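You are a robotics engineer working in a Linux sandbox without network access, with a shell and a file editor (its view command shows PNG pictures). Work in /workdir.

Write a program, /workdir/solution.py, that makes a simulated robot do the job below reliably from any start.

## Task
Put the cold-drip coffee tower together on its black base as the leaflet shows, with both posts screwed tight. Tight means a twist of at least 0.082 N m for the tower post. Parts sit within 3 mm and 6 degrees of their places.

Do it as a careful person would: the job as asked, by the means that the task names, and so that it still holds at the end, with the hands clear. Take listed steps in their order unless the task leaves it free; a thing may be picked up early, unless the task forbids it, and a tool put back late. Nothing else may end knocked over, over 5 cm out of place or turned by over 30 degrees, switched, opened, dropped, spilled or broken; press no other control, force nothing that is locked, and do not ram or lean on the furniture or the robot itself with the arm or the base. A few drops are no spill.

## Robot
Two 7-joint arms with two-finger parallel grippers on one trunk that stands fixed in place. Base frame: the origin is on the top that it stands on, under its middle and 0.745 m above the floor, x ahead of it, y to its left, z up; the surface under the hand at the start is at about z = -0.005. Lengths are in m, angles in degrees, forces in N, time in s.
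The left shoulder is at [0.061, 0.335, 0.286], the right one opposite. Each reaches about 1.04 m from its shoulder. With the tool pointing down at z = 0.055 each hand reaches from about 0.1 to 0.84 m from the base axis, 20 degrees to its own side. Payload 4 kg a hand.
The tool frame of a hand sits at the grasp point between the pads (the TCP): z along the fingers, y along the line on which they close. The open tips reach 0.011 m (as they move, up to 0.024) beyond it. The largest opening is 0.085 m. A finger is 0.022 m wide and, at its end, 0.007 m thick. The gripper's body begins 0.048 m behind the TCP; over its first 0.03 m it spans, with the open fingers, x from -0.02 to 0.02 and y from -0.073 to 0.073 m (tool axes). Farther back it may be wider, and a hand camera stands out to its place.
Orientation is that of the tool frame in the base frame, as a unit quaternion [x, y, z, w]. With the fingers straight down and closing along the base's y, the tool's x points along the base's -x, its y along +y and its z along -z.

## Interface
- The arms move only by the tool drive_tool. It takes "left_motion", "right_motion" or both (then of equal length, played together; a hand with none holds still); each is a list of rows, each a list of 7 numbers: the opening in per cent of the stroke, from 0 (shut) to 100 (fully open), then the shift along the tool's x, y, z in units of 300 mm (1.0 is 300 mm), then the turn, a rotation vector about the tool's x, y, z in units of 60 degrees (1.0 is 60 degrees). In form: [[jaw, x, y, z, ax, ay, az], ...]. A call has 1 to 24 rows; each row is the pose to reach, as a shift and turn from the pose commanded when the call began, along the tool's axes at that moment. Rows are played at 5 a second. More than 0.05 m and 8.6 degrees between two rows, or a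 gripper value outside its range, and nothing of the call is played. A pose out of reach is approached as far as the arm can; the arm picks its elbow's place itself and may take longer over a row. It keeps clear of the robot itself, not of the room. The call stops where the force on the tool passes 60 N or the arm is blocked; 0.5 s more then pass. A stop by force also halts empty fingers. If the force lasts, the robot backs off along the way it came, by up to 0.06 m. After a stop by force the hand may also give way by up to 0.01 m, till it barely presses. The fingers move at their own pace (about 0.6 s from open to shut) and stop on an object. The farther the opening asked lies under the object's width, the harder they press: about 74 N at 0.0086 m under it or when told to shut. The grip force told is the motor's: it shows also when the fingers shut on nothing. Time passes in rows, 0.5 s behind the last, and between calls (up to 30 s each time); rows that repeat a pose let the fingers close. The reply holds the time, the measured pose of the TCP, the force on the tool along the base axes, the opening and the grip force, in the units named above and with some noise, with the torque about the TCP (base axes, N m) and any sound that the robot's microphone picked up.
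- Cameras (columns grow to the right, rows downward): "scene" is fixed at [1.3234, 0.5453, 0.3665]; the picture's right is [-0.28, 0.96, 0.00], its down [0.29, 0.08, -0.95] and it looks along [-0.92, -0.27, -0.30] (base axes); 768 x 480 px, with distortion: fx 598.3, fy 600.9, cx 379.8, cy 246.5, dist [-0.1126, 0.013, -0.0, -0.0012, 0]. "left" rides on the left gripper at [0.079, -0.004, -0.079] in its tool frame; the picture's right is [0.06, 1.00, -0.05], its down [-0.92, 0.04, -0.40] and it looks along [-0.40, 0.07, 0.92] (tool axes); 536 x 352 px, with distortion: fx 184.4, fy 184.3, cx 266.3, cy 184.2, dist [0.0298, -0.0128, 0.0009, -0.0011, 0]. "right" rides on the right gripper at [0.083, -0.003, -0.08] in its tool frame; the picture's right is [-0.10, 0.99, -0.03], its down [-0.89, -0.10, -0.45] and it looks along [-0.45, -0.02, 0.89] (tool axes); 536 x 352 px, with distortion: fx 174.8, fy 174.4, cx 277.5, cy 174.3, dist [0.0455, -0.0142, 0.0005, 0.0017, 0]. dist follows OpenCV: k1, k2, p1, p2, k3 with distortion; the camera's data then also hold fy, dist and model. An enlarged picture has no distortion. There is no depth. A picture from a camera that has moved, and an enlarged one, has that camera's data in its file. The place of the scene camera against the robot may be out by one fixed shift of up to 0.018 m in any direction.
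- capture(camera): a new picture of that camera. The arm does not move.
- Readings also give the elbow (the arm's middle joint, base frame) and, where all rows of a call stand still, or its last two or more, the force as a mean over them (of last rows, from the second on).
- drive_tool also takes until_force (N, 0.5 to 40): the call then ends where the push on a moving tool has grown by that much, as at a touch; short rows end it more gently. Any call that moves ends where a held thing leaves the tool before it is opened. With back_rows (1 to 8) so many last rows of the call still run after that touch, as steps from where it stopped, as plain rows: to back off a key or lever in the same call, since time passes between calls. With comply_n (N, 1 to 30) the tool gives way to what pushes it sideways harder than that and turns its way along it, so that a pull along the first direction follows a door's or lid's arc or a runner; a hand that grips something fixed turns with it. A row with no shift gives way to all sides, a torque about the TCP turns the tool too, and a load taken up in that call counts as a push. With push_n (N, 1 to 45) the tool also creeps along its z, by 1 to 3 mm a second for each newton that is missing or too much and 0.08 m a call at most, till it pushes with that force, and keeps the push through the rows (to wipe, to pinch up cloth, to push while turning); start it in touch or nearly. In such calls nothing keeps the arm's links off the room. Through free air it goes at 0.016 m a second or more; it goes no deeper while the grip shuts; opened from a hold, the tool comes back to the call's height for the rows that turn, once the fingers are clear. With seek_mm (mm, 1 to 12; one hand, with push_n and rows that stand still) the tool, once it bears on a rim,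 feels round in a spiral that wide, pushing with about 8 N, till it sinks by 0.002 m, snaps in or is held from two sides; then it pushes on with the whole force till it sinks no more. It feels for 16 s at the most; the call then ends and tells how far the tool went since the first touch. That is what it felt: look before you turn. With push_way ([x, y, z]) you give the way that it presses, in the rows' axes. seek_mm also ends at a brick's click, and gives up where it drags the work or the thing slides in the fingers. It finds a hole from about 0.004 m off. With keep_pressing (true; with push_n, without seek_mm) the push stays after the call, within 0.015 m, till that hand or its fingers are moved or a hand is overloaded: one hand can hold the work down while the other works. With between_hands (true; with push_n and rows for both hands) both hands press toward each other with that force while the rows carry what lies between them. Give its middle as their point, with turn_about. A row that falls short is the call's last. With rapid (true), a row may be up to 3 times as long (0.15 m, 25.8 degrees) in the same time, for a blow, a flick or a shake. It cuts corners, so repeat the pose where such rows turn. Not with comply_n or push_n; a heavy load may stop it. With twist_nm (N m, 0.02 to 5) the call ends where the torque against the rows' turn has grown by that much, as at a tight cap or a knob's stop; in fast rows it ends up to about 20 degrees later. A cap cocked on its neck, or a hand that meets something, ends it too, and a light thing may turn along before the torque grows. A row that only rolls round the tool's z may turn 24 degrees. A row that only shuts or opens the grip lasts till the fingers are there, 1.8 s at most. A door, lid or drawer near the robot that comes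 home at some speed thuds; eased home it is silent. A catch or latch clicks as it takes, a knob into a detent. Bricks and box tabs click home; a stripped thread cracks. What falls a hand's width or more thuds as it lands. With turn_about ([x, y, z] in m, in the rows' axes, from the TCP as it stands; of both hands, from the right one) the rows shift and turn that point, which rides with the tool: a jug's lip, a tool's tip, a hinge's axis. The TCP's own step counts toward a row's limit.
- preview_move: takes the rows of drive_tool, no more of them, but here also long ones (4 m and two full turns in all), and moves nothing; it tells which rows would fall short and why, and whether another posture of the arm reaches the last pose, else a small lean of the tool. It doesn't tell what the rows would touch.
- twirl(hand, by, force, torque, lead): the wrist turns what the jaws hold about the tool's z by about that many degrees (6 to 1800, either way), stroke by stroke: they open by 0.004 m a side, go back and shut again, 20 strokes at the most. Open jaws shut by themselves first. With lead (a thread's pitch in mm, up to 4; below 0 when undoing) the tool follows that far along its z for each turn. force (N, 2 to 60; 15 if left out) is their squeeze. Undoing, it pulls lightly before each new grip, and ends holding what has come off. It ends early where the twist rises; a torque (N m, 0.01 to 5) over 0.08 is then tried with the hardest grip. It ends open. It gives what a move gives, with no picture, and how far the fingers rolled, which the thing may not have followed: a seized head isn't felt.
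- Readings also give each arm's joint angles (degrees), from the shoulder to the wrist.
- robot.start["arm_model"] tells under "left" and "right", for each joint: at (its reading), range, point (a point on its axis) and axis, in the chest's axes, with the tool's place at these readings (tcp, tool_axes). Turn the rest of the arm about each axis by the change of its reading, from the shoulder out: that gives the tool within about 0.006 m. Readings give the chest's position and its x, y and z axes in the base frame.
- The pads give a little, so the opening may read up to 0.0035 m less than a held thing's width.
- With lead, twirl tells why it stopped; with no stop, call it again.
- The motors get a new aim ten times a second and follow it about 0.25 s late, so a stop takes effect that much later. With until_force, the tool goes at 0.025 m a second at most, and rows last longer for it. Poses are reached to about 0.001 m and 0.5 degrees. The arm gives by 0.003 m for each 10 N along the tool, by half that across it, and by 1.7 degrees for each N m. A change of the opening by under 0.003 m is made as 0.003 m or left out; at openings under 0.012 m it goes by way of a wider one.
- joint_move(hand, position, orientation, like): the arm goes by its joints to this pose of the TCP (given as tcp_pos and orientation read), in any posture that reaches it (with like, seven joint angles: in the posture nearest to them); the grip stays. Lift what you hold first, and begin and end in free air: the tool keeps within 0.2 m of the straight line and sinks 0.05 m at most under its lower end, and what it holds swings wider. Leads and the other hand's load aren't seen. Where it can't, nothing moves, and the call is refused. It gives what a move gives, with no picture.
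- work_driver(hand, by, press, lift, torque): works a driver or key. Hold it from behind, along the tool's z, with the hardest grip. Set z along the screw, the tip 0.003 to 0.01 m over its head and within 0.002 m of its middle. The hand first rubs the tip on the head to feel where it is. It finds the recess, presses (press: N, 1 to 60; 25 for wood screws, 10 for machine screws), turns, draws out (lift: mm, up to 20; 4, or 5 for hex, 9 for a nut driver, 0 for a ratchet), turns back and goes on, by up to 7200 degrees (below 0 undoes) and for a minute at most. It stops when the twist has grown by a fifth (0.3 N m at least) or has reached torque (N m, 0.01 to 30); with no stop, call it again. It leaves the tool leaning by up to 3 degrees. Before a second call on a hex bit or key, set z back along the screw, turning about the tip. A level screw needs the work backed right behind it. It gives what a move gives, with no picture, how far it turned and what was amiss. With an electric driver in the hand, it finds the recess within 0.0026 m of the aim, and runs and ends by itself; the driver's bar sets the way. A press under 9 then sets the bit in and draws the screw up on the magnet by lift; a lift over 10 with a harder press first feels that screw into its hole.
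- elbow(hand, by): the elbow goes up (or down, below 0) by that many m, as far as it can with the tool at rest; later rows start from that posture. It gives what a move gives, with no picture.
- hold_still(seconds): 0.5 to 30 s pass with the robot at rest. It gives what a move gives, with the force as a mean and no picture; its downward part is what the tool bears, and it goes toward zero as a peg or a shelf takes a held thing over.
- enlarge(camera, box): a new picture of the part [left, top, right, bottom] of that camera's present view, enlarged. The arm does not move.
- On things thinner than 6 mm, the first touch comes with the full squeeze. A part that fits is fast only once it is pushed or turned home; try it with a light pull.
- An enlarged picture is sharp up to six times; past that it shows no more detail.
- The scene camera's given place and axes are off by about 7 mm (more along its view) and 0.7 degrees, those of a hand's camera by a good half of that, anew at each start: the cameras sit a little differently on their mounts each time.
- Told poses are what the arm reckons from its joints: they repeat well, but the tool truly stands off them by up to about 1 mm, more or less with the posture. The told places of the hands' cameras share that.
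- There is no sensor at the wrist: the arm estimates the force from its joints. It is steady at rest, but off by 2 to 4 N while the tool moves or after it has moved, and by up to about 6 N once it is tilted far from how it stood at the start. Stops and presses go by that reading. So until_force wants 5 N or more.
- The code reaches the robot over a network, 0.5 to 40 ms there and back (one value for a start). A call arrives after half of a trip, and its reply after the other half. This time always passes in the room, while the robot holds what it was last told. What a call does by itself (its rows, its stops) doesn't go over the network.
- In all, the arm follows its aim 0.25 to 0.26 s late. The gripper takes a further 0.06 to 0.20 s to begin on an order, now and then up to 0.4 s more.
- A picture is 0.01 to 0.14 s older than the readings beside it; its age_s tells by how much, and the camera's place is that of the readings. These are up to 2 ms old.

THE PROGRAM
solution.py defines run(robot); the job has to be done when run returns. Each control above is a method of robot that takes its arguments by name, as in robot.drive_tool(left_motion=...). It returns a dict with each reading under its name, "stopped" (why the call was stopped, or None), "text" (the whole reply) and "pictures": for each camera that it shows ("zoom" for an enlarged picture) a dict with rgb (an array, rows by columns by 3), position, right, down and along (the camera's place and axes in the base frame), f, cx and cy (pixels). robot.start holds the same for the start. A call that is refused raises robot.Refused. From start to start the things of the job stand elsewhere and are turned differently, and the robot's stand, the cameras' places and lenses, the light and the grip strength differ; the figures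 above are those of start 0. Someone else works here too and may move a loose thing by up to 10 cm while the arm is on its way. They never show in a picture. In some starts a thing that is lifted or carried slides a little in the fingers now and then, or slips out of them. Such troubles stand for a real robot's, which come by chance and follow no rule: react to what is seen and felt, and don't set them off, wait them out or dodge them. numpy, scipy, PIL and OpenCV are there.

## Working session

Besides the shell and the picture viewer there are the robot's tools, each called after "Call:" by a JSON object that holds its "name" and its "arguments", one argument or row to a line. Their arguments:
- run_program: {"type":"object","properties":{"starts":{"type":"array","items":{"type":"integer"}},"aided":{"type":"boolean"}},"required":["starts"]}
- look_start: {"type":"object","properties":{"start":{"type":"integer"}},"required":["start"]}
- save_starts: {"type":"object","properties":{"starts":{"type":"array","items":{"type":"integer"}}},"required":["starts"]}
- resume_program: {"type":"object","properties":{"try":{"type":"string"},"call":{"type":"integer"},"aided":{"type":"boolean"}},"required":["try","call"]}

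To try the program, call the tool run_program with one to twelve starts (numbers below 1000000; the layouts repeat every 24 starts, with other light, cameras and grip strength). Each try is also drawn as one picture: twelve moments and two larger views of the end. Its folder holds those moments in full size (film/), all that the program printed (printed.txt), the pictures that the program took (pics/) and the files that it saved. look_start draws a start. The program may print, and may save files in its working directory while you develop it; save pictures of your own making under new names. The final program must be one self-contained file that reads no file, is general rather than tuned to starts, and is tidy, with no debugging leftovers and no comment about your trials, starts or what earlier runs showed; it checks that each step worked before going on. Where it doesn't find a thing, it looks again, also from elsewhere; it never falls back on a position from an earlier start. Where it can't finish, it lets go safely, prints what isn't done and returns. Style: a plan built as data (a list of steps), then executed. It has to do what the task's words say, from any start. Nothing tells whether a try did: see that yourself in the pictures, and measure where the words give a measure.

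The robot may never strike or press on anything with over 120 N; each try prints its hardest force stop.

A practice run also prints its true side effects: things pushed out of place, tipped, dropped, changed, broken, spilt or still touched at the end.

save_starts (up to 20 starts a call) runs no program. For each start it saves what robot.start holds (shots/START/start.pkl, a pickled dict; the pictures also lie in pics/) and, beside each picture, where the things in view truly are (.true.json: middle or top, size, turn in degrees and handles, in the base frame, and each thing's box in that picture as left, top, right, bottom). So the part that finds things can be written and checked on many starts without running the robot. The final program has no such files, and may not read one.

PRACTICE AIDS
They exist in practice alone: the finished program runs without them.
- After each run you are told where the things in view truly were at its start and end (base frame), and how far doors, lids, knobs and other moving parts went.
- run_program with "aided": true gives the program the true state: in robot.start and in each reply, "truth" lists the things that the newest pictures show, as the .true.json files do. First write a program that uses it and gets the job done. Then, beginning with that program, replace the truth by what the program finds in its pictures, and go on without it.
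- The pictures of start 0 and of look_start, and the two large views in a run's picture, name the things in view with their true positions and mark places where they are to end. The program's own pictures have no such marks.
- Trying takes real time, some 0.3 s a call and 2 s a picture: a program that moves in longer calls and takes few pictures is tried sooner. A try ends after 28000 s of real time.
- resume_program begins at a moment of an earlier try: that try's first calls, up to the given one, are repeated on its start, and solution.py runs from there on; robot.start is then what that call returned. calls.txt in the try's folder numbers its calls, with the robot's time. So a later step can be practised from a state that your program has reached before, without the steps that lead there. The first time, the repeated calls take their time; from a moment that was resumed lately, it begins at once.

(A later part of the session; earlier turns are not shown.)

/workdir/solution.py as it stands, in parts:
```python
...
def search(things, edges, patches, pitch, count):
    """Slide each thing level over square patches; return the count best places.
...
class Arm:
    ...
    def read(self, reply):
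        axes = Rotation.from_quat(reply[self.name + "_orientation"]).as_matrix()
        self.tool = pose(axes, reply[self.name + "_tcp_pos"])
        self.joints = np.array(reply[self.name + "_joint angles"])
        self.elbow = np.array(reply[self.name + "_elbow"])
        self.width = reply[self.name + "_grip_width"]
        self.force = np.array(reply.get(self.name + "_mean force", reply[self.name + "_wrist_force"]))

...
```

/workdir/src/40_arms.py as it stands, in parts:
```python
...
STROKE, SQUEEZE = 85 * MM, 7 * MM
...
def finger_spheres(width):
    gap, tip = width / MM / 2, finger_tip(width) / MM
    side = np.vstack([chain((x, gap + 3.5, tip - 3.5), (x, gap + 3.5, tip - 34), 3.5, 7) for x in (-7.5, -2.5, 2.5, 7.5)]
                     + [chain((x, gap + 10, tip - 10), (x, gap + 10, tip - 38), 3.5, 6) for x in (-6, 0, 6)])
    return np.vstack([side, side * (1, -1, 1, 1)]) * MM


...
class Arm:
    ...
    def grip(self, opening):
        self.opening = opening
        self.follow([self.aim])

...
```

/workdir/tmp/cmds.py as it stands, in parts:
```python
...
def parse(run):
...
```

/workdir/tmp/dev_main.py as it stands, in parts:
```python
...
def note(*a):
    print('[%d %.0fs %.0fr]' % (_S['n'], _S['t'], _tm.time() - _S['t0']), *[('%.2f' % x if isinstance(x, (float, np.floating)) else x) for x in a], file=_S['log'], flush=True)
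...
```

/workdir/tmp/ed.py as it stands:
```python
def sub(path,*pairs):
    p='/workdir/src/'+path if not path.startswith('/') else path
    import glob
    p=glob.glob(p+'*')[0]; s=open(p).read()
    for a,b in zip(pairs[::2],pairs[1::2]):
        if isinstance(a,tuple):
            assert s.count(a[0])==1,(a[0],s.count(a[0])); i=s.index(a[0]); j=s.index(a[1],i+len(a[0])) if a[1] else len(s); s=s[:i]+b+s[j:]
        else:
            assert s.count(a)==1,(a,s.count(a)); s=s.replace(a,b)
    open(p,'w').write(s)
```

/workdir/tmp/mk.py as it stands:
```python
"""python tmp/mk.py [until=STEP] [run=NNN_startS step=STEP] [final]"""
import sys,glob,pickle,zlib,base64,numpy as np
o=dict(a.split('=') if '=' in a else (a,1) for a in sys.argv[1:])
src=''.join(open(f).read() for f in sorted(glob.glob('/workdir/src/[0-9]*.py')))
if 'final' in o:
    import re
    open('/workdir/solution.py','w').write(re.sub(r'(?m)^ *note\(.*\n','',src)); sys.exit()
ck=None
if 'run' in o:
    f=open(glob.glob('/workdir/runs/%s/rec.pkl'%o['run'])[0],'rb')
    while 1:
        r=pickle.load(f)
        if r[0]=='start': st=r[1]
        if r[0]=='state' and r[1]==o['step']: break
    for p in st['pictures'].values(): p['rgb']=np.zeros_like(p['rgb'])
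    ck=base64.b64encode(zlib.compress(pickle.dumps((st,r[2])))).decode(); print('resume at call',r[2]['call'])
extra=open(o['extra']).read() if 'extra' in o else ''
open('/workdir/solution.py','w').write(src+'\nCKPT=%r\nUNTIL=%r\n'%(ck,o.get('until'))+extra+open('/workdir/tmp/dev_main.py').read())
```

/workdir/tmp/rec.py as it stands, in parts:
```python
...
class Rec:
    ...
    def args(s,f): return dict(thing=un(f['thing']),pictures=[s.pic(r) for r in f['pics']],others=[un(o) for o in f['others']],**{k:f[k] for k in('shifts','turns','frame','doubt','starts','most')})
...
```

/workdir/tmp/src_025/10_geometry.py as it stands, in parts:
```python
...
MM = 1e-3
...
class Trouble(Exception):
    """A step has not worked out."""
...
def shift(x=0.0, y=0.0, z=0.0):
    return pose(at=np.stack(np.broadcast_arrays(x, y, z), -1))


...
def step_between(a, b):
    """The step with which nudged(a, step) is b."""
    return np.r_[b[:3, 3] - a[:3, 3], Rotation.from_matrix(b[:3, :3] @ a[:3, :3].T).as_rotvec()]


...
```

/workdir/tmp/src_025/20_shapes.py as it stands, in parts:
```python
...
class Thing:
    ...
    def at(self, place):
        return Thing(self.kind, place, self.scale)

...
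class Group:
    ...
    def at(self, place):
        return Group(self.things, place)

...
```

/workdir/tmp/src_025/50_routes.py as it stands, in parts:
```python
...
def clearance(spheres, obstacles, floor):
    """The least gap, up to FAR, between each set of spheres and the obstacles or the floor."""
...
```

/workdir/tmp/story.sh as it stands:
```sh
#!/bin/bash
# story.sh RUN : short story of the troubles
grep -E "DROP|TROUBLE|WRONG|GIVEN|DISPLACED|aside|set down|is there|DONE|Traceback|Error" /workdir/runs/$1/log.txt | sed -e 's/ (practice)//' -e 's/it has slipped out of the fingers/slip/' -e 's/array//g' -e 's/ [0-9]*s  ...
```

```bash
cd /workdir && cat src/20_shapes.py | sed -n 1,225p
```

```text
# ------------------------------------------------------------------ shapes

class Shape:
    """A profile of (radius, height) points turned about z.

    stretch draws it out to a rounded slab, bores are (x, radius) of holes
    through it, marks are painted circles, and extras are (shape, x, y) of
    pieces that stand on it.  Nothing is hidden behind a clear shape.
    """
    CELL, RIM, SPACING = 0.25, 12.0, 2.0

    def __init__(self, profile, stretch=(0, 0), bores=(), marks=(), extras=(), clear=False):
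        self.profile, self.stretch = np.array(profile, float), np.array(stretch, float)
        self.bores, self.extras, self.clear = bores, extras, clear
        self.round = not self.stretch.any()
        self.foot, self.top = self.profile[:, 1].min(), self.profile[:, 1].max()
        self.radius = self.profile[:, 0].max() + norm(self.stretch)
        self.girth = self.profile[:, 0].max() + self.stretch[1]
        self.middle = np.array([0, 0, (self.foot + self.top) / 2])
        self.extent = np.hypot(self.radius, (self.top - self.foot) / 2)
        edges = [self._edges(self.profile, self.stretch)]
        for r, z in marks:
            edges.append(self._circle(r, z, (1, 0), (1, 0), self.stretch))
        for x, r in bores:
            wall = np.array([(r + 1, self.top), (r, self.top), (r, self.foot), (r + 1, self.foot)])
            edges.append(self._edges(wall, np.zeros(2)) + np.r_[x, np.zeros(12)])
        edges += [shape.edges + np.r_[x, y, np.zeros(11)] for shape, x, y in extras]
        self.edges = np.vstack(edges)
        order = np.arange(len(self.edges)) * 0.618034 % 1 / (1 + 3 * self.edges[:, 12])
        self.skin = self.edges[np.argsort(order), :3]
        self._corner = np.array([0, self.foot - self.RIM])
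        self._field = self._distance_field()

    def _circle(self, r, z, face_a, face_b, stretch):
        """Rows of (point, tangent, normals of both faces, 1) round the shape."""
        count = 4 * max(2, round(np.pi / 2 * r / self.SPACING))
        a = (np.arange(count) + 0.5) * 2 * np.pi / count
        out = np.c_[np.cos(a), np.sin(a)]
        xy = r * out + np.sign(out) * stretch
        for way in np.array([(1, 0), (0, 1), (-1, 0), (0, -1)]):
            count = int(2 * abs(way[::-1]) @ stretch / self.SPACING)
            along = (np.arange(count)[:, None] + 0.5) / max(count, 1) * 2 - 1
            xy = np.vstack([xy, way * (stretch + r) + along * way[::-1] * stretch])
            out = np.vstack([out, np.tile(way, (count, 1))])
        one = np.ones(len(xy))
        return np.c_[xy, z * one, -out[:, 1], out[:, 0], 0 * one,
                     face_a[0] * out, face_a[1] * one, face_b[0] * out, face_b[1] * one, one]

    def _edges(self, profile, stretch):
        """The profile's corners, and lines on its walls that show only in outline."""
        runs = np.diff(profile, axis=0)
        faces = unit(runs[:, ::-1] * (1, -1))
        rows = [self._circle(*corner, a, b, stretch)
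                for corner, a, b in zip(profile[1:], faces, faces[1:])]
        spin = turn("z", np.arange(2.5, 360, 5))[:, :3, :3]
        half = turn("z", 2.5)[:3, :3]
        for start, run, face in zip(profile, runs, faces):
            count = round(norm(run) / self.SPACING) if face[0] > 0.05 else 0
            normal = np.insert(face, 1, 0)
            for k in range(count):
                points = spin @ np.insert(start + run * (k + 0.5) / count, 1, 0)
                points[:, :2] += np.sign(points[:, :2]) * stretch
                rows.append(np.c_[points, spin @ np.insert(unit(run), 1, 0), spin @ half @ normal,
                                  spin @ half.T @ normal, np.zeros(len(spin))])
        return np.vstack(rows)

    def _distance_field(self):
        size = (self.profile.max(0) + self.RIM - self._corner) / self.CELL
        solid = np.zeros(size[::-1].astype(int) + 1, np.uint8)
        corners = np.round((self.profile - self._corner) / self.CELL).astype(np.int32)
        cv2.fillPoly(solid, [corners], 1)
        inside = np.maximum(ndimage.distance_transform_edt(solid) - 1, 0)
        return ((ndimage.distance_transform_edt(1 - solid) - inside) * self.CELL).T

    def distance(self, points):
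        """How far points lie outside the shape (below 0: inside)."""
        x, y = (np.abs(points[..., k]) - self.stretch[k] for k in (0, 1))
        r = np.hypot(np.maximum(x, 0), np.maximum(y, 0)) / self.CELL
        z = (points[..., 2] - self._corner[1]) / self.CELL
        i, j = np.minimum(r, self._field.shape[0] - 1), np.clip(z, 0, self._field.shape[1] - 1)
        far = self._field[(i + 0.5).astype(int), (j + 0.5).astype(int)]
        far = far + np.hypot(r - i, z - j) * self.CELL
        if not self.round:
            faces = np.abs(points[..., 2] - self.middle[2]) - (self.top - self.foot) / 2
            far = np.maximum(far + np.minimum(np.maximum(x, y), 0), faces)
        for x, radius in self.bores:
            far = np.maximum(far, radius - np.hypot(points[..., 0] - x, points[..., 1]))
        for shape, x, y in self.extras:
            far = np.minimum(far, shape.distance(points - (x, y, 0)))
        return far

    def rests(self):
        """The tilts about x at which the shape may lie on level ground."""
        half = self.profile + (self.stretch[1], 0)
        hull = cv2.convexHull(np.vstack([half, half * (-1, 1)]).astype(np.float32))[:, 0].astype(float)
        tilts = [np.arctan2(side[1], side[0]) / DEG for side in np.roll(hull, -1, axis=0) - hull
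                 if side[1] >= 0 and norm(side) > 12.5]
        return list({round(tilt / 15): tilt for tilt in tilts if tilt > 30}.values())

    def walls(self):
        """Places (radius, height) spread over the upright outer walls."""
        return [(r, z) for (r, low), (out, high) in zip(self.profile, self.profile[1:]) if r == out and high >= low + 3
                for z in np.linspace(low, high, 2 * int((high - low) / 18) + 3)[1::2]]

    def outline(self, eye, most):
        """Up to most edge points that show from eye: points, tangents, weights."""
        edges = self.edges
        sight = eye - edges[:, :3]
        a, b = dot(sight, edges[:, 6:9]) > 0, dot(sight, edges[:, 9:12]) > 0
        weight = np.where(a != b, 1.0, 0.5 * edges[:, 12] * (a | self.clear))
        shown = np.flatnonzero(weight)
        shown = shown[np.argsort(np.arange(len(shown)) * 0.618034 % 1)[:most * 3 // 2]]
        if not self.clear:
            steps = np.geomspace(1, min(2 * self.extent, 80), 28)[:, None, None]
            rays = edges[shown, :3] + steps * unit(sight[shown])
            shown = shown[self.distance(rays).min(0) > -0.2]
        shown = shown[:most]
        return edges[shown, :3], edges[shown, 3:6], weight[shown]


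class Wires:
    """Straight edges that always show, mirrored in y."""

    def __init__(self, lines):
        lines = np.concatenate([lines, np.multiply(lines, (1, -1, 1))])
        runs = [np.linspace(a, b, 3 + round(norm(b - a) / 1.5))[1:-1] for a, b in lines]
        self.points = np.vstack(runs)
        self.tangents = unit(np.vstack([np.gradient(run, axis=0) for run in runs]))
        self.middle, self.extent = np.zeros(3), norm(self.points).max()

    def outline(self, eye, most):
        return self.points, self.tangents, np.ones(len(self.points))


def ring(inner, outer, height, bevel=0.0):
    lip = [(inner + bevel, height)] if bevel else []
    return Shape([(inner, 0), (outer, 0), (outer, height), *lip, (inner, height - bevel), (inner, 0), (outer, 0)])


def slab(length, width, height, corner, **more):
    return Shape([(0, 0), (corner, 0), (corner, height), (0, height)],
                 stretch=(length / 2 - corner, width / 2 - corner), **more)


class Thing:
    """A shape at a pose; scale is in metres for each millimetre of the shape."""

    def __init__(self, kind, place, scale):
        self.kind, self.shape, self.pose, self.scale = kind, SHAPES[kind], place, scale

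    def at(self, place):
        return Thing(self.kind, place, self.scale)

    def flipped(self):
        return self.at(self.pose @ shift(z=self.shape.top * self.scale) @ turn("x", 180))

    def point(self, x, y, z):
        return apply(self.pose, np.array([[x, y, z]]) * self.scale)[0]

    @property
    def middle(self):
        return self.point(*self.shape.middle)

    @property
    def axis(self):
        return self.pose[:3, 2]

    @property
    def extent(self):
        return self.shape.extent * self.scale

    @property
    def bounds(self):
        points = self.skin()
        return points.min(0) - 3 * MM, points.max(0) + 3 * MM

    def distance(self, points):
        return self.shape.distance(within(self.pose, points) / self.scale) * self.scale

    def skin(self, most=150):
        """Points spread over the thing's surface."""
        return apply(self.pose, self.shape.skin[:most] * self.scale)

    def outline(self, eye, most):
        points, tangents, weight = self.shape.outline(within(self.pose, eye) / self.scale, most)
        return apply(self.pose, points * self.scale), tangents @ self.pose[:3, :3].T, weight

    def hides(self, points, eye):
        """Which of the points this thing hides from eye."""
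        sight = unit(eye - points)
        along = dot(self.middle - points, sight)
        near = norm(points + np.maximum(along, 0)[:, None] * sight - self.middle) < self.extent
        if self.shape.clear or not near.any():
            return np.zeros(len(points), bool)
        steps = along[near] + np.arange(-self.extent, self.extent, 4 * MM)[:, None]
        steps = np.clip(steps, 2 * MM, norm(eye - points[near]))
        near[near] = self.distance(points[near] + steps[..., None] * sight[near]).min(0) < 0
        return near


class Group:
    """Things that are fitted as one body; its pose tells how far they have moved."""
    scale = 1.0

    def __init__(self, things, place=np.eye(4)):
        self.things, self.pose = things, place
        self.members = [thing.at(place @ thing.pose) for thing in things]
        self.middle = np.mean([thing.middle for thing in self.members], axis=0)
        self.extent = max(thing.extent for thing in things)

    def at(self, place):
        return Group(self.things, place)

    def outline(self, eye, most):
        outlines = []
        for thing in self.members:
            outline = thing.outline(eye, most)
            for other in self.members:
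                if other is not thing:
                    shown = ~other.hides(outline[0], eye)
                    outline = [column[shown] for column in outline]
            outlines.append(outline)
        return [np.concatenate(columns) for columns in zip(*outlines)]
```

```bash
cd /workdir && python - <<'E'
import sys; sys.path.insert(0,'tmp')
from ed import sub
sub('40', ('''        held = self.held
        if held and self.width < self.opening + 0.7''','''    def falls_short'''), '''        if not self.held or self.width > self.opening + 2.5 * MM:
            return
        held, self.held = self.held, None
        if self.width > self.opening + 0.7 * MM:
            self.grip(max(0, self.width - SQUEEZE))
        if self.width < self.opening + 2.5 * MM:
            raise Trouble("it has slipped out of the fingers")
        slid = (held.at(held.pose @ shift(z=-slide * MM)) for slide in range(0, 60, 2))
        self.held = next((part for part in slid if clearance(finger_spheres(self.width), [part], -1) > -MM), held)
        note("  slid", np.round(step_between(held.pose, self.held.pose)[:3] / MM))
        raise Trouble("it has slid in the fingers")

''')
E
python tmp/mk.py run=026_start36 step="first post" until="tighten first post"
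```

```text
resume at call 101
```

Call:
{"name": "resume_program", "arguments": {
  "try": "026_start36",
  "call": 101
}}

```text
start 36: the program ran to its end; ended at 266 s after 167 calls; force stops 0; side effects: none; picture: runs/027_start36/film.png
truly, at the start (base frame, m): cork pad middle [0.523, 0.094, 0.007], turned 134.0 degrees; coffee tamper middle [0.576, 0.18, 0.018], turned -86.0 degrees; small carafe middle [0.39, 0.263, 0.033], turned -66.0 degrees; funnel top middle [0.331, 0.15, 0.01], turned 36.0 degrees; dark tower shelf middle [0.72, -0.048, 0.015], turned -40.0 degrees; pale tower shelf middle [0.663, -0.133, 0.015], turned -38.0 degrees; brewing cup middle [0.182, 0.22, 0.032], turned -100.0 degrees; filter basket middle [0.203, 0.089, 0.025], turned 92.0 degrees; water spreader middle [0.319, 0.319, 0.009], turned 137.0 degrees; post knob middle [0.726, 0.003, 0.013], turned -128.0 degrees; post knob middle [0.34, -0.049, 0.013], turned 68.0 degrees; drip valve middle [0.127, 0.15, 0.024], turned 42.0 degrees; water flask middle [0.242, 0.353, 0.041], turned 100.0 degrees; flask lid middle [0.45, 0.178, 0.015], turned 111.0 degrees; tower post middle [0.54, -0.178, 0.122], turned -13.0 degrees; tower post middle [0.591, -0.211, 0.122], turned -32.0 degrees
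truly, at the end (base frame, m): cork pad middle [0.523, 0.094, 0.007], turned 134.0 degrees; coffee tamper middle [0.576, 0.18, 0.018], turned -86.0 degrees; small carafe middle [0.39, 0.263, 0.033], turned -66.0 degrees; funnel top middle [0.331, 0.15, 0.01], turned 36.0 degrees; dark tower shelf middle [0.72, -0.048, 0.015], turned -40.0 degrees; pale tower shelf middle [0.663, -0.133, 0.015], turned -38.0 degrees; brewing cup middle [0.182, 0.22, 0.032], turned -100.0 degrees; filter basket middle [0.203, 0.089, 0.025], turned 92.0 degrees; water spreader middle [0.319, 0.319, 0.009], turned 137.0 degrees; post knob middle [0.726, 0.003, 0.013], turned -128.0 degrees; post knob middle [0.34, -0.049, 0.013], turned 68.0 degrees; drip valve middle [0.127, 0.15, 0.024], turned 42.0 degrees; water flask middle [0.242, 0.353, 0.041], turned 100.0 degrees; flask lid middle [0.45, 0.178, 0.015], turned 111.0 degrees; tower post middle [0.389, 0.031, 0.144], turned 37.0 degrees; tower post middle [0.591, -0.211, 0.122], turned -32.0 degrees
Could not put the first post: it has slid in the fingers.
calls 268 sim 265s real 183s
```

```bash
cd /workdir && grep -vE "alike|clue|settled" runs/027_start36/log.txt | cut -c1-170 | head -50; grep -A1 "^\[11[3-9]\]\|^\[12[0-6]\]" runs/027_start36/replies.txt | sed -e 's/left_tcp_pos.*right_tcp_pos/ ... right_tcp_pos/' -e 's/right_joint angles.*chest axes[^|]*//' -e 's/right_orientation[^|]*|//' -e 's/right_moment[^|]*|//'| cut -c1-280
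```

```text
[102 96s 1r] scale 94.78
[102 96s 1r] first post right 0 -0.00 0.57
[103 98s 1r]    travel right 2 [ 0. -0.  0.  0. -0. -0. -0.]
[107 104s 6r]   sight 0.83 0.89 1.18 [ 0.1 -0.2  0.2]
[110 108s 9r]   sight 0.83 0.87 1.18 [-0.   0.1  0.2]
[114 113s 14r]   grip 12.70 12.51
[116 120s 21r]   slid [ 0.  0. 36.]
[116 120s 21r] TROUBLE put the first post it has slid in the fingers
[117 120s 22r]   held 0.81 0.83 0.75 [ 2.11 -0.03  0.17  0.15  0.34 -0.  ]
[117 120s 22r]   set down [306.  72.   1.] 0.00
[118 122s 25r]    travel right 1 [-0.  0. -0. -0.  0.  0. -0.]
[121 129s 31r]   lower 3.00 [ 2.38 -0.27  6.45] False [-0.7 -0.1  3.7]
[124 132s 39r]    travel right 3 [-2.  0. -3.  0.  1.  0. -1.]
[137 141s 50r]    travel left 3 [ 3. -0.  4.  0. -0. -0.  1.]
[150 149s 59r]    travel left 2 [-1. -0. -2.  0.  0. -0. -0.]
[161 159s 67r]    travel left 1 [-2.  0. -3. -0.  2.  0. -1.]
[172 163s 72r]    travel left 2 [-1.  0. -2.  0.  1. -0. -0.]
[184 167s 78r]    travel left 2 [-0.  0. -0.  0. -0. -0.  0.]
[187 175s 83r]    travel right 2 [ 3.  0.  3. -0.  0.  0. -0.]
[198 181s 90r]    travel right 2 [-1.  0. -1. -0.  1. -0. -0.]
[207 187s 95r]    travel right 2 [-2.  0. -2. -0.  1.  0. -0.]
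[218 199s 106r]    travel right 2 [ 1.  0.  2.  0. -2.  0.  1.]
[229 206s 113r]    travel right 3 [-6.  0. -6. -0.  1.  0. -0.]
[232 214s 119r]   tower 0.70 8.88 [ 0.15  0.22  0.   -0.    0.    0.01]
[232 214s 122r] found pale shelf 1.21 [ 663. -133.   16.] 0.11
[232 214s 124r] found post 1.14 [ 591. -211.  122.] 0.16
[232 214s 124r] found carafe 1.12 [391. 264.  33.] 0.26
[232 214s 126r] found post 1.11 [306.  69. 122.] 0.13
[232 214s 127r] found dark shelf 1.06 [721. -48.  16.] 0.03
[232 214s 127r] found basket 1.08 [203.  90.  25.] 0.21
[232 214s 127r] found cork pad 1.05 [524.  94.   8.] 0.62
[232 214s 127r] found funnel 1.03 [331. 150.  10.] 0.23
[232 214s 128r] found knob 1.03 [341. -49.  14.] 0.38
[232 214s 128r] found flask 1.03 [243. 354.  41.] 0.16
[232 214s 128r] found valve 1.05 [128. 151.  24.] 0.63
[232 214s 128r] found cup 1.02 [183. 221.  33.] 0.41
[232 214s 129r] found spreader 1.00 [319. 319.  10.] 0.96
[232 214s 129r] found knob 0.98 [726.   3.  14.] 1.85
[232 214s 129r] found tamper 0.97 [576. 181.  19.] 0.10
[232 214s 129r] found lid 0.88 [451. 178.  16.] 0.19
[232 214s 129r] first post right 0 -0.00 0.52
[233 227s 136r]    travel right 3 [ 2. -0.  3.  0. -0.  0.  0.]
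[238 236s 142r]   sight 0.84 1.00 1.20 [0.4 0.1 0.2]
[241 240s 145r]   sight 0.82 1.00 1.17 [-0.1 -0.3  0.1]
[244 243s 148r]   grip 12.40 12.51
[246 246s 151r]    travel right 1 [-2.  0. -3. -0.  1.  0. -1.]
[250 248s 156r]   tower 0.71 1.98 [ 0.35 -0.32  0.    0.   -0.   -0.02]
[251 248s 157r]   held 0.73 0.74 0.83 [ 0.07 -0.02 -0.02  0.1   0.04  0.  ]
[251 248s 157r]   gap 30.00
[254 251s 160r]   anchor right 1 0.79 0.37 [ 0.03 -0.15 -0.17  0.   -0.   -0.03]
[113] drive_tool {'right_motion': (3, [25.51, -0.09, -0.29, -0.12, -0.0, 0.0, 0.0])} 
    t: 111.0 |  ... right_tcp_pos: [0.5406, -0.1789, 0.208] |  right_wrist_force: [1.2, -0.7, -2.8] |  right_grip_width: 0.0251 | right_grasp_force: 0.0 | 
[114] drive_tool {'right_motion': (1, [5.51, 0.0, 0.0, -0.0, -0.0, 0.0, 0.0])} 
    t: 112.6 |  ... right_tcp_pos: [0.5406, -0.1789, 0.2081] |  right_wrist_force: [1.2, -0.8, -2.8] | right_mean force: [1.12, -0.77, -2.74] |  right_grip_width: 0.0127 | right_grasp_force: 56.9 | 
[115] drive_tool {'right_motion': (6, [5.51, 0.0, -0.1, -54.99, -0.0, 0.0, 0.0])} 
    t: 114.4 |  ... right_tcp_pos: [0.5405, -0.1789, 0.2633] |  right_wrist_force: [1.4, -1.3, -4.3] |  right_grip_width: 0.0073 | right_grasp_force: 16.1 | 
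[116] drive_tool {'right_motion': (1, [0.3, 0.0, 0.0, 0.0, -0.0, 0.0, 0.0])} 
    t: 119.9 |  ... right_tcp_pos: [0.5402, -0.1789, 0.2635] |  right_wrist_force: [1.4, -1.3, -4.1] | right_mean force: [1.39, -1.37, -4.16] |  right_grip_width: 0.0073 | right_grasp_force: 16.4 | 
[118] drive_tool {'right_motion': (5, [0.3, 0.07, -0.59, -120.05, 0.06, 0.05, -0.04])} 
    t: 121.9 |  ... right_tcp_pos: [0.5405, -0.179, 0.384] |  right_wrist_force: [1.1, -0.7, -3.3] |  right_grip_width: 0.0073 | right_grasp_force: 15.8 | 
[119] joint_move {'hand': 'right', 'position': [0.30550048822776854, 0.07105509428833712, 0.3740570952936553], 'like': [58.520650103057655, 22.05658835419683, 0.0, 66.5127151435786, 0.014788340135568295, 91.80565168916063, 1.2524709714975202], 'orientation': [0.8670108190707128, 
    t: 124.4 |  ... right_tcp_pos: [0.3051, 0.0714, 0.374] |  right_wrist_force: [0.1, -1.0, -2.3] |  right_grip_width: 0.0073 | right_grasp_force: 16.1 | 
[120] drive_tool {'right_motion': (4, [0.3, 0.46, 0.63, 89.94, -0.08, -0.02, -0.03])} 
    t: 125.7 |  ... right_tcp_pos: [0.3063, 0.0703, 0.2841] |  right_wrist_force: [-0.1, -0.3, -0.8] |  right_grip_width: 0.0073 | right_grasp_force: 16.0 | 
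[121] drive_tool {'right_motion': (12, [0.3, 0.13, 0.53, 37.02, 0.08, -0.05, 0.02]), 'until_force': 6.0} 
    t: 128.7 |  ... right_tcp_pos: [0.3068, 0.0709, 0.2505] |  right_wrist_force: [-0.7, -0.1, 3.7] |  right_grip_width: 0.0073 | right_grasp_force: 15.9 | 
[122] drive_tool {'right_motion': (1, [15.3, 0.0, 0.0, 0.0, -0.0, 0.0, -0.0])} 
    t: 130.0 |  ... right_tcp_pos: [0.3068, 0.0708, 0.2504] |  right_wrist_force: [-0.6, 0.7, -1.1] | right_mean force: [-0.63, 0.58, -1.02] |  right_grip_width: 0.0149 | right_grasp_force: 0.1 | 
[123] drive_tool {'right_motion': (5, [15.3, -0.03, 0.03, -41.7, -0.07, -0.01, 0.0])} 
    t: 131.5 |  ... right_tcp_pos: [0.3063, 0.0704, 0.2887] |  right_wrist_force: [-1.6, -0.2, -3.6] |  right_grip_width: 0.0149 | right_grasp_force: 0.3 | 
[124] drive_tool {'right_motion': (2, [15.3, -0.74, 0.13, -59.63, -0.0, 0.0, 0.0])} 
    t: 132.5 |  ... right_tcp_pos: [0.306, 0.0703, 0.3488] |  right_wrist_force: [-1.2, -1.9, -1.9] |  right_grip_width: 0.0149 | right_grasp_force: 0.0 | 
[125] joint_move {'hand': 'right', 'position': [0.46528255548022046, -0.17519611351599546, 0.36935162750200845], 'like': [20.97940482395149, 16.72128450747742, 0.0, 75.0762181638564, 0.12808400926092722, 88.44648772320086, -1.1556720637720956], 'orientation': [0.9850652233442007,
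    t: 134.8 |  ... right_tcp_pos: [0.4652, -0.1758, 0.3695] |  right_wrist_force: [0.3, -1.0, -0.8] |  right_grip_width: 0.0149 | right_grasp_force: 0.1 | 
[126] joint_move {'hand': 'right', 'position': [0.439866366629886, -0.44319916756040306, 0.38648098757667243], 'like': [-16.55364904556793, 11.357153235059075, 0.0, 79.058504831665, 0.06404200463046325, 89.70633713054326, -3.5344845743423736], 'orientation': [0.9846737985932832, 
    t: 137.1 |  ... right_tcp_pos: [0.4399, -0.4433, 0.3864] |  right_wrist_force: [-0.4, 0.1, -1.3] |  right_grip_width: 0.0149 | right_grasp_force: 0.1 | 
```

```bash
cd /workdir && sed -n '/def check_grip/,/def falls_short/p' src/40_arms.py && cat tmp/t2.py && cd tmp && timeout 550 python t2.py 021/15/4 2>&1 | tail -20 | cut -c1-220
```

```text
    def check_grip(self):
        """Notice when a part has left the fingers, or has slid until they hold only its thin end."""
        if not self.held or self.width > self.opening + 2.5 * MM:
            return
        held, self.held = self.held, None
        if self.width > self.opening + 0.7 * MM:
            self.grip(max(0, self.width - SQUEEZE))
        if self.width < self.opening + 2.5 * MM:
            raise Trouble("it has slipped out of the fingers")
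        slid = (held.at(held.pose @ shift(z=-slide * MM)) for slide in range(0, 60, 2))
        self.held = next((part for part in slid if clearance(finger_spheres(self.width), [part], -1) > -MM), held)
        note("  slid", np.round(step_between(held.pose, self.held.pose)[:3] / MM))
        raise Trouble("it has slid in the fingers")

    def falls_short(self, target):
from stock import *
import lib,resource
def redo(run,k):
    L=[]; lib.note=lambda *a:L.append(a); T=Rec(run).stocks[k].get('truth',[]); t0=time.time(); B,P=restock(run,k); out=[]
    for t in T:
        kind=NAMES.get(t['name']); o=min([o for o in B.loose+list(B.built.values()) if o.kind==kind],key=lambda o:norm(o.middle-t['centre']),default=None)
        tilt=min(t['tilt'],180-t['tilt']) if kind in TWO_SIDED else t['tilt']
        if kind and (o is None or norm(o.middle-t['centre'])>3.5*MM or abs(angle(o.axis,UP)-tilt)>6): out.append(('WRONG',kind,t['centre'],t['tilt'],o and (np.round(o.middle/MM).tolist(),round(angle(o.axis,UP)))))
    print(run,k,'%.0fs'%(time.time()-t0),*out,['%s %.2f'%a[1:3] for a in L if a[0]=='found' and a[2]<0.83],[a[1] for a in L if a[0]=='DISPLACED'],dict(B.missing()),resource.getrusage(0).ru_maxrss//1024,flush=True)
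if __name__=='__main__':
  for a in sys.argv[1:]:
    r,s,k=a.split('/'); redo('%03d_start%s'%(int(r),s),int(k))
021_start15 4 405s ('WRONG', 'funnel', [0.565, 0.118, 0.029], 90, None) ['basket 0.77'] ['funnel', 'carafe'] {'funnel': 1} 1241
```

```bash
cd /workdir && cat tmp/stock.py tmp/dbg.py; tmp/story.sh 021_start15 | head -30
```

```text
from rec import *
import lib
class RR:
    class Refused(Exception): pass
    def __init__(s,st): s.start=st
def put(a,T): a.tool=a.aim=T; a.elbow=a.elbows(T); a.joints=a.posture(T)
def load(R,d):
    B=Bench(Rig(RR(R.start))); B.fixed=[Thing(*t) for t in d['fixed']]; B.loose=[Thing(*t) for t in d['loose']]; B.built={k:Thing(*t) for k,t in d['built'].items()}
    B.base=B.fixed[0]; vars(B).update(d['more'])
    for k,c in B.rig.cameras.items(): c.fix=d['fix'][k]
    for a in B.rig.arms.values(): put(a,a.home)
    return B
def restock(run,k):
    R=Rec(run); d=R.stocks[k]; B=load(R,d); cams={}; P=[R.pic(r,cams) for r in d['pics']]
    B.take_stock(P,[next(s for s in PLAN if s.name==h) if isinstance(h,str) else min((s for s in PLAN if s.kind==h[0]),key=lambda s:norm(B.seat(s).pose[:3,3]-h[1][:3,3])) for h in d['hints']]); return B,P
def reply(R,n):
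    txt=open(R.dir+'/replies.txt').read().split('\n[%d] '%n)[1].split('\n')[1]; rep={}
    for item in txt.split(' | '):
        if ': ' in item:
            k,v=item.strip().split(': ',1)
            try: rep[k]=eval(v)
            except: rep[k]=v
    return rep
def crops(R,k,at,size=200,scale=0.6,things=()):
    cams={}; ims=[]
    for p in [R.pic(r,cams) for r in R.stocks[k]['pics']]:
        if p.shows(np.array([at])).all(): ims.append(draw(p,things,crop=Thing('base',shift(*at),scale*MM),size=size))
    return ims
from stock import *
import lib
run,k=sys.argv[1],int(sys.argv[2]); kinds=sys.argv[3].split(',')
lib.note=lambda *a:print(*a) if a[0] in('found','DISPLACED') and a[1] in kinds else None
ref=Bench.refined
def refined(s,t,p,but=None):
    f=ref(s,t,p,but)
    if t.kind in kinds and sys._getframe(1).f_code.co_name!='likeliest': print('  ',t.kind[:4],np.round(t.middle/MM),round(angle(t.axis,UP)),'->',np.round(f.thing.middle/MM),round(angle(f.thing.axis,UP)),'q %.2f r %.2f seen %.1f'%(f.quality,s.rating(f),f.seen),'OV' if s.overlaps(f.thing,3*MM) else '')
    return f
Bench.refined=refined
print([(t['name'],t['centre'],t['tilt']) for t in Rec(run).stocks[k].get('truth',[]) if NAMES.get(t['name']) in kinds])
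t0=time.time(); restock(run,k); print(time.time()-t0)
[222] DROP post [482. -81. 166.] base [459. -11.  11.]
[334] WRONG post [0.483, -0.077, 0.154] 0 (([484., -78., 163.]), 0)
[368] DONE put second post
[406] DROP cork pad [654.  62.  46.] base [460. -16.  11.]
[551] DONE put cork pad
[562] DROP tamper [498.  94. 255.] base [462. -16.  11.]
[709] DONE put tamper
[753] DROP funnel [441. -33. 369.] base [460. -17.  11.]
[859] funnel is there
[859] DONE put funnel
[869] DROP dark shelf [413. -57. 367.] base [461. -17.  11.]
[976] DISPLACED funnel 0.26 7.89
[976] DISPLACED carafe 0.44 8.17
[1010] DONE put carafe
[1013] TROUBLE put the funnel it is not where it was
[1121] funnel aside left 141.93 20.34
[1125] TROUBLE put the funnel it is not where it was
[1231] funnel aside left 140.33 20.99
[1235] TROUBLE put the funnel it is not where it was
[1341] funnel aside left 127.29 23.09
[1346] TROUBLE put the funnel it is not where it was
[1453] GIVEN UP {'funnel'}
[1458] TROUBLE put the dark shelf it is not where it was
[1566] WRONG funnel [0.608, 0.144, 0.009] 167 None
[1605] DONE put dark shelf
[1682] DROP spreader [486. 186. 221.] base [461. -16.  11.]
[1788] WRONG funnel [0.608, 0.144, 0.009] 167 None
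[1824] DONE put spreader
[1867] DROP valve [442. -32. 357.] base [462. -16.  11.]
[1976] WRONG funnel [0.608, 0.144, 0.009] 167 None
```

```bash
cd /workdir && cat > tmp/lint.py <<'E'
import ast,re,sys,collections
s=open('/workdir/solution.py').read(); T=ast.parse(s)
for i,l in enumerate(s.split('\n'),1):
    if len(l)>120: print('long',i,len(l),l.strip()[:70])
    if l!=l.rstrip(): print('trail',i)
    if re.search(r'note\(|open\(|truth|pickle',l): print('debug',i,l)
for f in ast.walk(T):
    if isinstance(f,ast.FunctionDef):
        st={n.id for n in ast.walk(f) if isinstance(n,ast.Name) and isinstance(n.ctx,ast.Store)}|{a.arg for a in f.args.args}
        ld={n.id for n in ast.walk(f) if isinstance(n,ast.Name) and isinstance(n.ctx,ast.Load)}
        u=st-ld-{'_','self'}
        if u: print('unused in',f.name,u)
names=collections.Counter([n.id for n in ast.walk(T) if isinstance(n,ast.Name) and isinstance(n.ctx,ast.Load)]+[n.attr for n in ast.walk(T) if isinstance(n,ast.Attribute) and isinstance(n.ctx,ast.Load)])
for n in ast.walk(T):
    if isinstance(n,(ast.FunctionDef,ast.ClassDef)) and not names[n.name] and not n.name.startswith('__'): print('never used',n.name)
    if isinstance(n,ast.Attribute) and isinstance(n.ctx,ast.Store) and not names[n.attr]: print('attr never read',n.attr)
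    if isinstance(n,(ast.Import,ast.ImportFrom)):
        for a in n.names:
            if not names[a.asname or a.name]: print('import',a.name)
for n in T.body:
    if isinstance(n,ast.Assign):
        for t in ast.walk(n.targets[0]):
            if isinstance(t,ast.Name) and not names[t.id]: print('const',t.id)
import builtins,symtable
top=symtable.symtable(s,'s','exec'); G={x.get_name() for x in top.get_symbols() if x.is_assigned() or x.is_imported()}
def walk(t):
    for x in t.get_symbols():
        if x.is_global() and x.get_name() not in G and not hasattr(builtins,x.get_name()): print('undefined',t.get_name(),x.get_name())
    for c in t.get_children(): walk(c)
walk(top); print(s.count('\n'),'lines')
E
python tmp/mk.py final && python tmp/lint.py; grep -n "#" solution.py | grep -v -- "# ---"
```

```text
long 841 121 side = np.vstack([chain((x, gap + 3.5, tip - 3.5), (x, gap + 3.5, tip 
long 1153 121 options += [(a + b + 0.004 * norm(detour), [first, (first + last) / 2 
long 1463 121 guesses = [Thing("leaflet", self.level(TABLE_Z) @ turn("z", yaw) @ tur
long 1477 124 things.append(thing.at(shift(*-thing.middle[:2], thing.pose[2, 3] - th
long 1563 123 if self.rating(found) > least and not (self.overlaps(found.thing, 3 * 
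long 1722 125 holds = np.concatenate([spins(thing) @ shift(z=0.6 * thing.shape.top *
long 1725 125 costs = sum(strain(arm, thing.pose @ holds @ back, (width, width + REA
long 1727 122 options += [(cost + whim * bench.chance.random(), arm, hold) for cost,
long 1987 121 choices = (choose(self.bench, thing, seats_for(thing), rise, 1.5 * max
unused in outline {'eye', 'most'}
unused in lower {'stopped'}
never used put
never used tighten
2159 lines
377:# Brightness and redness of each part, as logarithms against the mat.
386:# The builder's action on a part, whose place is (x, y, z) on the base and is found by the
387:# guides.  On its way down it passes rims at these heights, and may be let go so far short.
1185:# Each hand's survey: the place looked at along and across the base, and the tool's two leans and roll.
1630:# Where a part may be gripped: half its width there, the height at which the pads
1631:# hold it, the lowest that they reach, and how much worse that is than the best grip.
1763:# Where a part that has caught on a rim is tried next, in millimetres.
```

```bash
cd /workdir && cat src/30_vision.py
```

```text
# ------------------------------------------------------------------ vision

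def told_pose(data):
    return pose(np.c_[data["right"], data["down"], data["along"]], data["position"])


class Picture:
    """An undistorted picture; blockers are the robot's spheres (x, y, z, radius)."""

    def __init__(self, camera, data, blockers):
        self.camera, self.told, self.blockers = camera, told_pose(data), blockers
        self.f, self.centre = data["f"], np.array([data["cx"], data["cy"]])
        self.rgb = data["rgb"]
        self.size = np.array(self.rgb.shape[1::-1])
        self.covered = data.get("covered", np.ones(self.rgb.shape[:2], bool))
        self.nudge = np.eye(4)
        self._tones = None

    @property
    def pose(self):
        return self.told @ self.camera.fix @ self.nudge

    @property
    def eye(self):
        return self.pose[:3, 3]

    @property
    def tones(self):
        """The picture, smoothed and with its shadows lifted."""
        if self._tones is None:
            self._tones = cv2.GaussianBlur(20 * np.sqrt(self.rgb.astype(np.float32) + 12), (0, 0), 0.7)
        return self._tones

    def pixels(self, points):
        seen = within(self.pose, points)
        return seen[..., :2] / np.maximum(seen[..., 2:], 1e-3) * self.f + self.centre

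    def shows(self, points, others=()):
        """Which points lie in the picture, hidden neither by the robot nor by others."""
        eye, pixels = self.eye, self.pixels(points)
        shown = ((pixels > 3) & (pixels < self.size - 4)).all(1)
        shown[shown] = self.covered[tuple(pixels[shown, ::-1].astype(int).T)]
        if shown.any():
            sight, centres = np.float32(points[shown] - eye), np.float32(self.blockers[:, :3] - eye)
            along = unit(sight) @ centres.T
            nearest = np.clip(along, 0, norm(sight)[:, None])
            apart = dot(centres, centres) - 2 * along * nearest + nearest ** 2
            shown[shown] = (apart > (self.blockers[:, 3] + 1.5 * MM) ** 2).all(1)
        for other in others:
            shown[shown] = ~other.hides(points[shown], eye)
        return shown

    def sample(self, image, pixels):
        flat = pixels.reshape(len(pixels), -1, 2).astype(np.float32)
        values = cv2.remap(image, flat, None, cv2.INTER_LINEAR, borderMode=cv2.BORDER_REPLICATE)
        return values.reshape(pixels.shape[:-1] + (-1,))

    def open_view(self, screens):
        """Which pixels show neither the robot nor one of the screens."""
        free = self.covered.astype(np.uint8)
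        depths = within(self.pose, self.blockers[:, :3])[:, 2]
        for pixel, radius, depth in zip(self.pixels(self.blockers[:, :3]), self.blockers[:, 3], depths):
            if depth > 1.5 * radius:
                cv2.circle(free, pixel.astype(int).tolist(), int(self.f * (radius + MM) / depth), 0, -1)
        for thing in screens:
            cv2.fillConvexPoly(free, cv2.convexHull(self.pixels(thing.skin()).astype(np.int32)), 0)
        return free

    def grain(self, blur, known, screens):
        """Edges that no known thing explains, blurred, as complex numbers of twice their normal's angle."""
        field = np.zeros(self.covered.shape, np.complex64)
        for channel in range(3):
            smooth = cv2.GaussianBlur(self.tones[..., channel] / 32, (0, 0), 0.7)
            field += (cv2.Scharr(smooth, -1, 1, 0) + 1j * cv2.Scharr(smooth, -1, 0, 1)) ** 2 / 3
        view = self.open_view(screens)
        free = view.copy()
        for thing in known:
            points, tangents, _ = thing.outline(self.eye, 3000)
            dashes = self.pixels(points[:, None] + tangents[:, None] * [[-MM], [MM]])
            cv2.polylines(free, list(np.round(dashes[self.shows(points)]).astype(np.int32)), False, 0, 4)
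        field *= free / (np.abs(field) + 2.5 ** 2)
        parts = cv2.GaussianBlur(np.dstack([field.real, field.imag]), (0, 0), blur)
        return parts.view(np.complex64)[..., 0] * view


Trace = namedtuple("Trace", "picture points weight normals pixels across depth offsets strength")


class Fit(namedtuple("Fit", "thing score seen traces")):
    """score is the share of the visible outline that lies on edges, seen the number of whole outlines visible."""

    @property
    def quality(self):
        """About 1 where the thing truly is."""
        return self.score / (0.53 if self.thing.shape.clear else 0.68)


def trace(thing, picture, reach, others, most):
    """Look for edges to both sides of the thing's outline, up to reach away."""
    points, tangents, weight = thing.outline(picture.eye, most)
    weight = weight / weight.sum()
    shown = picture.shows(points, others) & (norm(np.cross(tangents, unit(points - picture.eye))) > 0.15)
    if shown.sum() < 8:
        return None
    points, tangents, weight = points[shown], tangents[shown], weight[shown]
    pixels = picture.pixels(points)
    along = picture.pixels(points + MM * tangents) - pixels
    across = unit(along)[:, ::-1] * (1, -1)
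    normals = unit(np.cross(tangents, points - picture.eye))
    depth = MM / dot(picture.pixels(points + MM * normals) - pixels, across)
    normals, depth = normals * np.sign(depth)[:, None], np.abs(depth)
    span = int(reach / np.median(depth)) + 3
    steps = np.arange(-span, span + 1)
    along = unit(along) * np.clip(0.7 * norm(along), 1.2, 3.0)[:, None]
    grid = (pixels[:, None, None] + steps[:, None, None] * across[:, None, None]
            + np.linspace(-1, 1, 5)[:, None] * along[:, None, None])
    tones = picture.sample(picture.tones, grid).mean(2)
    slope = np.sqrt(((tones[:, 2:] - tones[:, :-2]) ** 2).mean(2)) / 2
    before, here, after = slope[:, :-2], slope[:, 1:-1], slope[:, 2:]
    strength = here ** 2 / (here ** 2 + 1.6 ** 2) * (0.7 + 0.3 * here / (here + 8))
    strength *= (here > before) & (here >= after)
    offsets = steps[2:-2] + (after - before) / np.maximum(2 * (2 * here - before - after), 1e-6)
    best = np.argsort(-strength, axis=1)[:, :int(np.clip(reach / MM + 1, 3, 8))]
    strength, offsets = (np.take_along_axis(a, best, 1) for a in (strength, offsets))
    offsets = np.where(strength > 0, offsets, 0) * depth[:, None]
    return Trace(picture, points, weight, normals, pixels, across, depth, offsets, strength)


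def levers(normals, arms):
    """How far edges move along their normals for a shift and for a turn."""
    return np.c_[normals, np.cross(arms, normals)]


def match(traces, pivot, slack, doubt, starts, lean):
    """The step about pivot, in units of slack, that lays the traces on edges.

    slack is a 6 x 6 matrix whose columns are the expected steps, lean is the
    step already made, and each picture may be out by about doubt.
    """
    blocks = []
    for k, t in enumerate(traces):
        own = np.zeros((len(t.points), 2 * len(traces)))
        own[:, 2 * k:2 * k + 2] = t.across * doubt
        blocks.append(np.c_[levers(t.normals, t.points - pivot) @ slack, own])
    effect = np.vstack(blocks)
    weight, depth = (np.concatenate([getattr(t, name) for t in traces]) for name in ("weight", "depth"))
    count = min(t.offsets.shape[1] for t in traces)
    offsets, strength = (np.vstack([getattr(t, name)[:, :count] for t in traces]).T.astype(np.float32)
                         for name in ("offsets", "strength"))
    fine = np.hypot(0.2 * MM, 0.6 * depth)
    lean = np.r_[lean, np.zeros(2 * len(traces))]
    steps = np.random.default_rng(0).normal(size=(25 * starts, len(lean)))
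    steps[0], steps[:, 6:] = 0, 0

    def agreement(width):
        miss = offsets - (steps @ effect.T).astype(np.float32)[:, None]
        return strength * np.exp(np.maximum(-0.5 * (miss / width.astype(np.float32)) ** 2, -30))

    def ranked(width):
        merit = agreement(width).max(1) @ weight / weight.sum()
        return np.argsort(0.002 * dot(steps + lean, steps + lean) - merit)

    wide = np.clip(0.3 * np.sqrt((effect ** 2).sum(1).mean()), 0.5 * MM, 2.5 * MM) if starts > 1 else 0.4 * MM
    steps = steps[np.r_[0, ranked(np.hypot(fine, wide))[:starts - 1]]]
    for extra in np.r_[np.geomspace(max(wide, doubt), 0.15 * MM, 8), 0, 0, 0]:
        width = np.hypot(fine, extra)
        share = agreement(width) ** 2
        share /= share.sum(1, keepdims=True) + 0.02
        share *= (30 * weight / np.hypot(fine, extra / 2) ** 2).astype(np.float32)
        stiff = (effect.T * share.sum(1)[:, None]) @ effect + np.eye(len(lean))
        steps = np.linalg.solve(stiff, ((share * offsets).sum(1) @ effect - lean)[..., None])[..., 0]
    steps = steps[ranked(fine)[:1]]
    share = agreement(1.4 * fine)[0]
    cuts = np.cumsum([len(t.points) for t in traces])[:-1]
    found = np.split(np.take_along_axis(offsets, share.argmax(0)[None], 0)[0], cuts)
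    return steps[0, :6], [t._replace(offsets=o, strength=s)
                          for t, o, s in zip(traces, found, np.split(share.max(0), cuts))]


def fit(thing, pictures, shifts, turns, frame=None, others=(), doubt=0.3 * MM, starts=10, most=300):
    """Fit the thing's pose to the pictures.

    shifts (mm) and turns (degrees) tell by how much it may be off, along and
    about the axes of frame.
    """
    frame = pose(at=thing.middle) if frame is None else frame
    slack = np.kron(np.eye(2), frame[:3, :3]) * np.r_[np.multiply(shifts, MM), np.multiply(turns, DEG)]
    arm = norm(thing.middle - frame[:3, 3]) + thing.extent
    reach = 2 * np.hypot(max(shifts) * MM, 0.7 * arm * max(turns) * DEG) + 2 * doubt + MM
    lean, traces = np.zeros(6), []
    for reach, starts in ((min(reach, 25 * MM), starts), (2 * MM + 2 * doubt, 1)):
        traces = [t for t in (trace(thing, p, reach, others, most) for p in pictures) if t]
        if not traces:
            return Fit(thing, 0.0, 0.0, [])
        step, traces = match(traces, frame[:3, 3], slack, doubt, starts, lean)
        traces = [t._replace(points=within(thing.pose, t.points) / thing.scale) for t in traces]
        moved = nudged(frame, slack @ step)
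        thing, frame, lean = thing.at(moved @ inv(frame) @ thing.pose), moved, lean + step
    seen = sum(t.weight.sum() for t in traces)
    return Fit(thing, sum(t.weight @ t.strength for t in traces) / seen, seen, traces)


def adjust(fits, anchors):
    """Refine the cameras' mounts, the things' poses and their common scale together.

    anchors are fits of the fingers, which tie each camera to its hand.
    """
    things = [f.thing for f in fits]
    pictures = list(dict.fromkeys(t.picture for f in fits for t in f.traces))
    cameras = list(dict.fromkeys(t.picture.camera for f in fits + anchors for t in f.traces))
    columns = {item: np.arange(6 * k, 6 * k + 6) for k, item in enumerate(things + pictures + cameras)}
    size = 6 * len(columns) + 1
    for width in (10, 3, 1, 0.5, 0.3, 0.3):
        stiff, pull = np.zeros((size, size)), np.zeros(size)
        stiff[-1, -1] = 0.04 ** -2
        priors = [(t, np.zeros(6), [20] * 3 + [10] * 3) for t in things]
        priors += [(t, step_between(aligned(t.pose, UP), t.pose), [20, 20, 20, 0.02, 0.02, 10])
                   for t in things if t.kind == "base"]
        priors += [(p, step_between(np.eye(4), p.nudge), [0.5] * 3 + [0.06] * 3) for p in pictures]
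        priors += [(c, step_between(np.eye(4), c.fix), c.doubt) for c in cameras]
        for item, off, spread in priors:
            firm = (np.multiply(spread, [MM] * 3 + [DEG] * 3)) ** -2.0
            if item in pictures:
                firm /= 1 + firm @ off ** 2 / 12
            stiff[columns[item], columns[item]] += firm
            pull[columns[item]] -= firm * off
        for k, f in enumerate(fits + anchors):
            for t in (t for t in f.traces if t.strength.mean() > 0.7 * f.score):
                view, points = t.picture.pose, apply(f.thing.pose, t.points * f.thing.scale)
                miss = t.offsets - dot(t.picture.pixels(points) - t.pixels, t.across) * t.depth
                arms = points - f.thing.pose[:3, 3]
                own = -levers(t.normals @ view[:3, :3], within(view, points))
                effect, where = own, columns[t.picture.camera]
                if k < len(fits):
                    effect = np.c_[effect, levers(t.normals, arms), own, dot(t.normals, arms)]
                    where = np.r_[where, columns[f.thing], columns[t.picture], size - 1]
                weight = 30 * t.weight * t.strength / (1 + (miss / (width * MM)) ** 2)
                weight /= (0.2 * MM) ** 2 + (0.6 * t.depth) ** 2
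                stiff[np.ix_(where, where)] += (effect.T * weight) @ effect
                pull[where] += (effect.T * weight) @ miss
        step = np.linalg.solve(stiff, pull)
        for thing in things:
            thing.pose, thing.scale = nudged(thing.pose, step[columns[thing]]), thing.scale * (1 + step[-1])
        for picture in pictures:
            picture.nudge = picture.nudge @ nudged(np.eye(4), step[columns[picture]])
        for camera in cameras:
            camera.fix = camera.fix @ nudged(np.eye(4), step[columns[camera]])


def colour(found):
    """The logarithm of a fitted thing's median colour."""
    colours = []
    for t in found.traces:
        middle = t.picture.pixels(found.thing.middle)
        spots = middle + (t.pixels - middle) * np.array([0.3, 0.55, 0.75, 0.88])[:, None, None]
        colours.append(np.median(t.picture.sample(t.picture.rgb, spots), axis=(0, 1)))
    return np.log(np.median(colours, axis=0) + 4)


def grains(pictures, middle, blur, known=(), screens=()):
    """The unexplained edges of each picture, blurred by that length at the middle."""
    return {p: p.grain(max(1.5, blur * p.f / norm(p.eye - middle)), known, screens) for p in pictures}


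def bustle(edges, points, screens):
    """How thick the unexplained edges lie round each point in most views; straight lines count less."""
    views = []
    for picture, grain in edges.items():
        grain = grain * np.abs(grain) * picture.open_view(screens)
        layers = np.dstack([grain != 0, np.abs(grain), grain.real, grain.imag])
        layers = cv2.GaussianBlur(layers, (0, 0), 12 * MM * picture.f / np.percentile(norm(picture.eye - points), 30))
        share, total, real, imag = picture.sample(layers, picture.pixels(points)[None])[0].T
        thick = (total - 0.6 * np.hypot(real, imag)) / (share + 0.1)
        views.append(np.ma.masked_where((share < 0.3) | ~picture.shows(points), thick))
    views = np.ma.stack(views)
    return np.ma.median(views, axis=0).filled(0) * np.minimum(views.count(0) / 3, 1) ** 2


def search(things, edges, patches, pitch, count):
    """Slide each thing level over square patches; return the count best places.

    things stand at x = y = 0, edges are from grains, and patches are (x, y, half width).
    """
    found = []
    for x, y, half in patches:
        ticks = np.arange(-half - pitch / 2, half + pitch, pitch)
        slides = np.stack(np.meshgrid(ticks, ticks, [0.0], indexing="ij"), -1).reshape(-1, 3)
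        probes = np.array([x, y, things[0].middle[2]]) + slides[::len(ticks) + 3]
        views = [p for p in edges if p.shows(probes).mean() > 0.25]
        for thing in things:
            thing = thing.at(shift(x, y) @ thing.pose)
            total, seen = np.zeros(len(slides)), np.full(len(slides), 0.4 + 0.3 * len(views))
            for picture in views:
                points, tangents, weight = thing.outline(picture.eye, 48)
                along = unit(picture.pixels(points + MM * tangents) - picture.pixels(points))
                wanted = -(along[:, 0] - 1j * along[:, 1]) ** 2 * weight / weight.sum()
                view = picture.pose
                a, b, c = (within(view, points).T.astype(np.float32)[:, None]
                           + (slides @ view[:3, :3]).T.astype(np.float32)[..., None])
                c = np.float32(picture.f) / np.maximum(c, 0.01)
                columns = np.clip(a * c + np.float32(picture.centre[0] + 0.5), 0, picture.size[0] - 1)
                rows = np.clip(b * c + np.float32(picture.centre[1] + 0.5), 0, picture.size[1] - 1)
                values = edges[picture].take(rows.astype(int) * picture.size[0] + columns.astype(int))
                total += (values @ wanted.astype(np.complex64)).real
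                seen += (values != 0) @ weight / weight.sum()
            merit = (total / seen).reshape(len(ticks), -1)
            peaks = merit == ndimage.maximum_filter(merit, 3, mode="constant", cval=np.inf)
            found += [(merit.flat[k], thing, slides[k]) for k in np.flatnonzero(peaks & (merit > 0.02))]
    best = []
    for _, thing, slide in sorted(found, key=lambda item: -item[0]):
        thing = thing.at(shift(*slide) @ thing.pose)
        if all(norm(thing.middle - other.middle) > 12 * MM or angle(thing.axis, other.axis) > 40
               for other in best):
            best.append(thing)
            if len(best) == count:
                break
    return best
```

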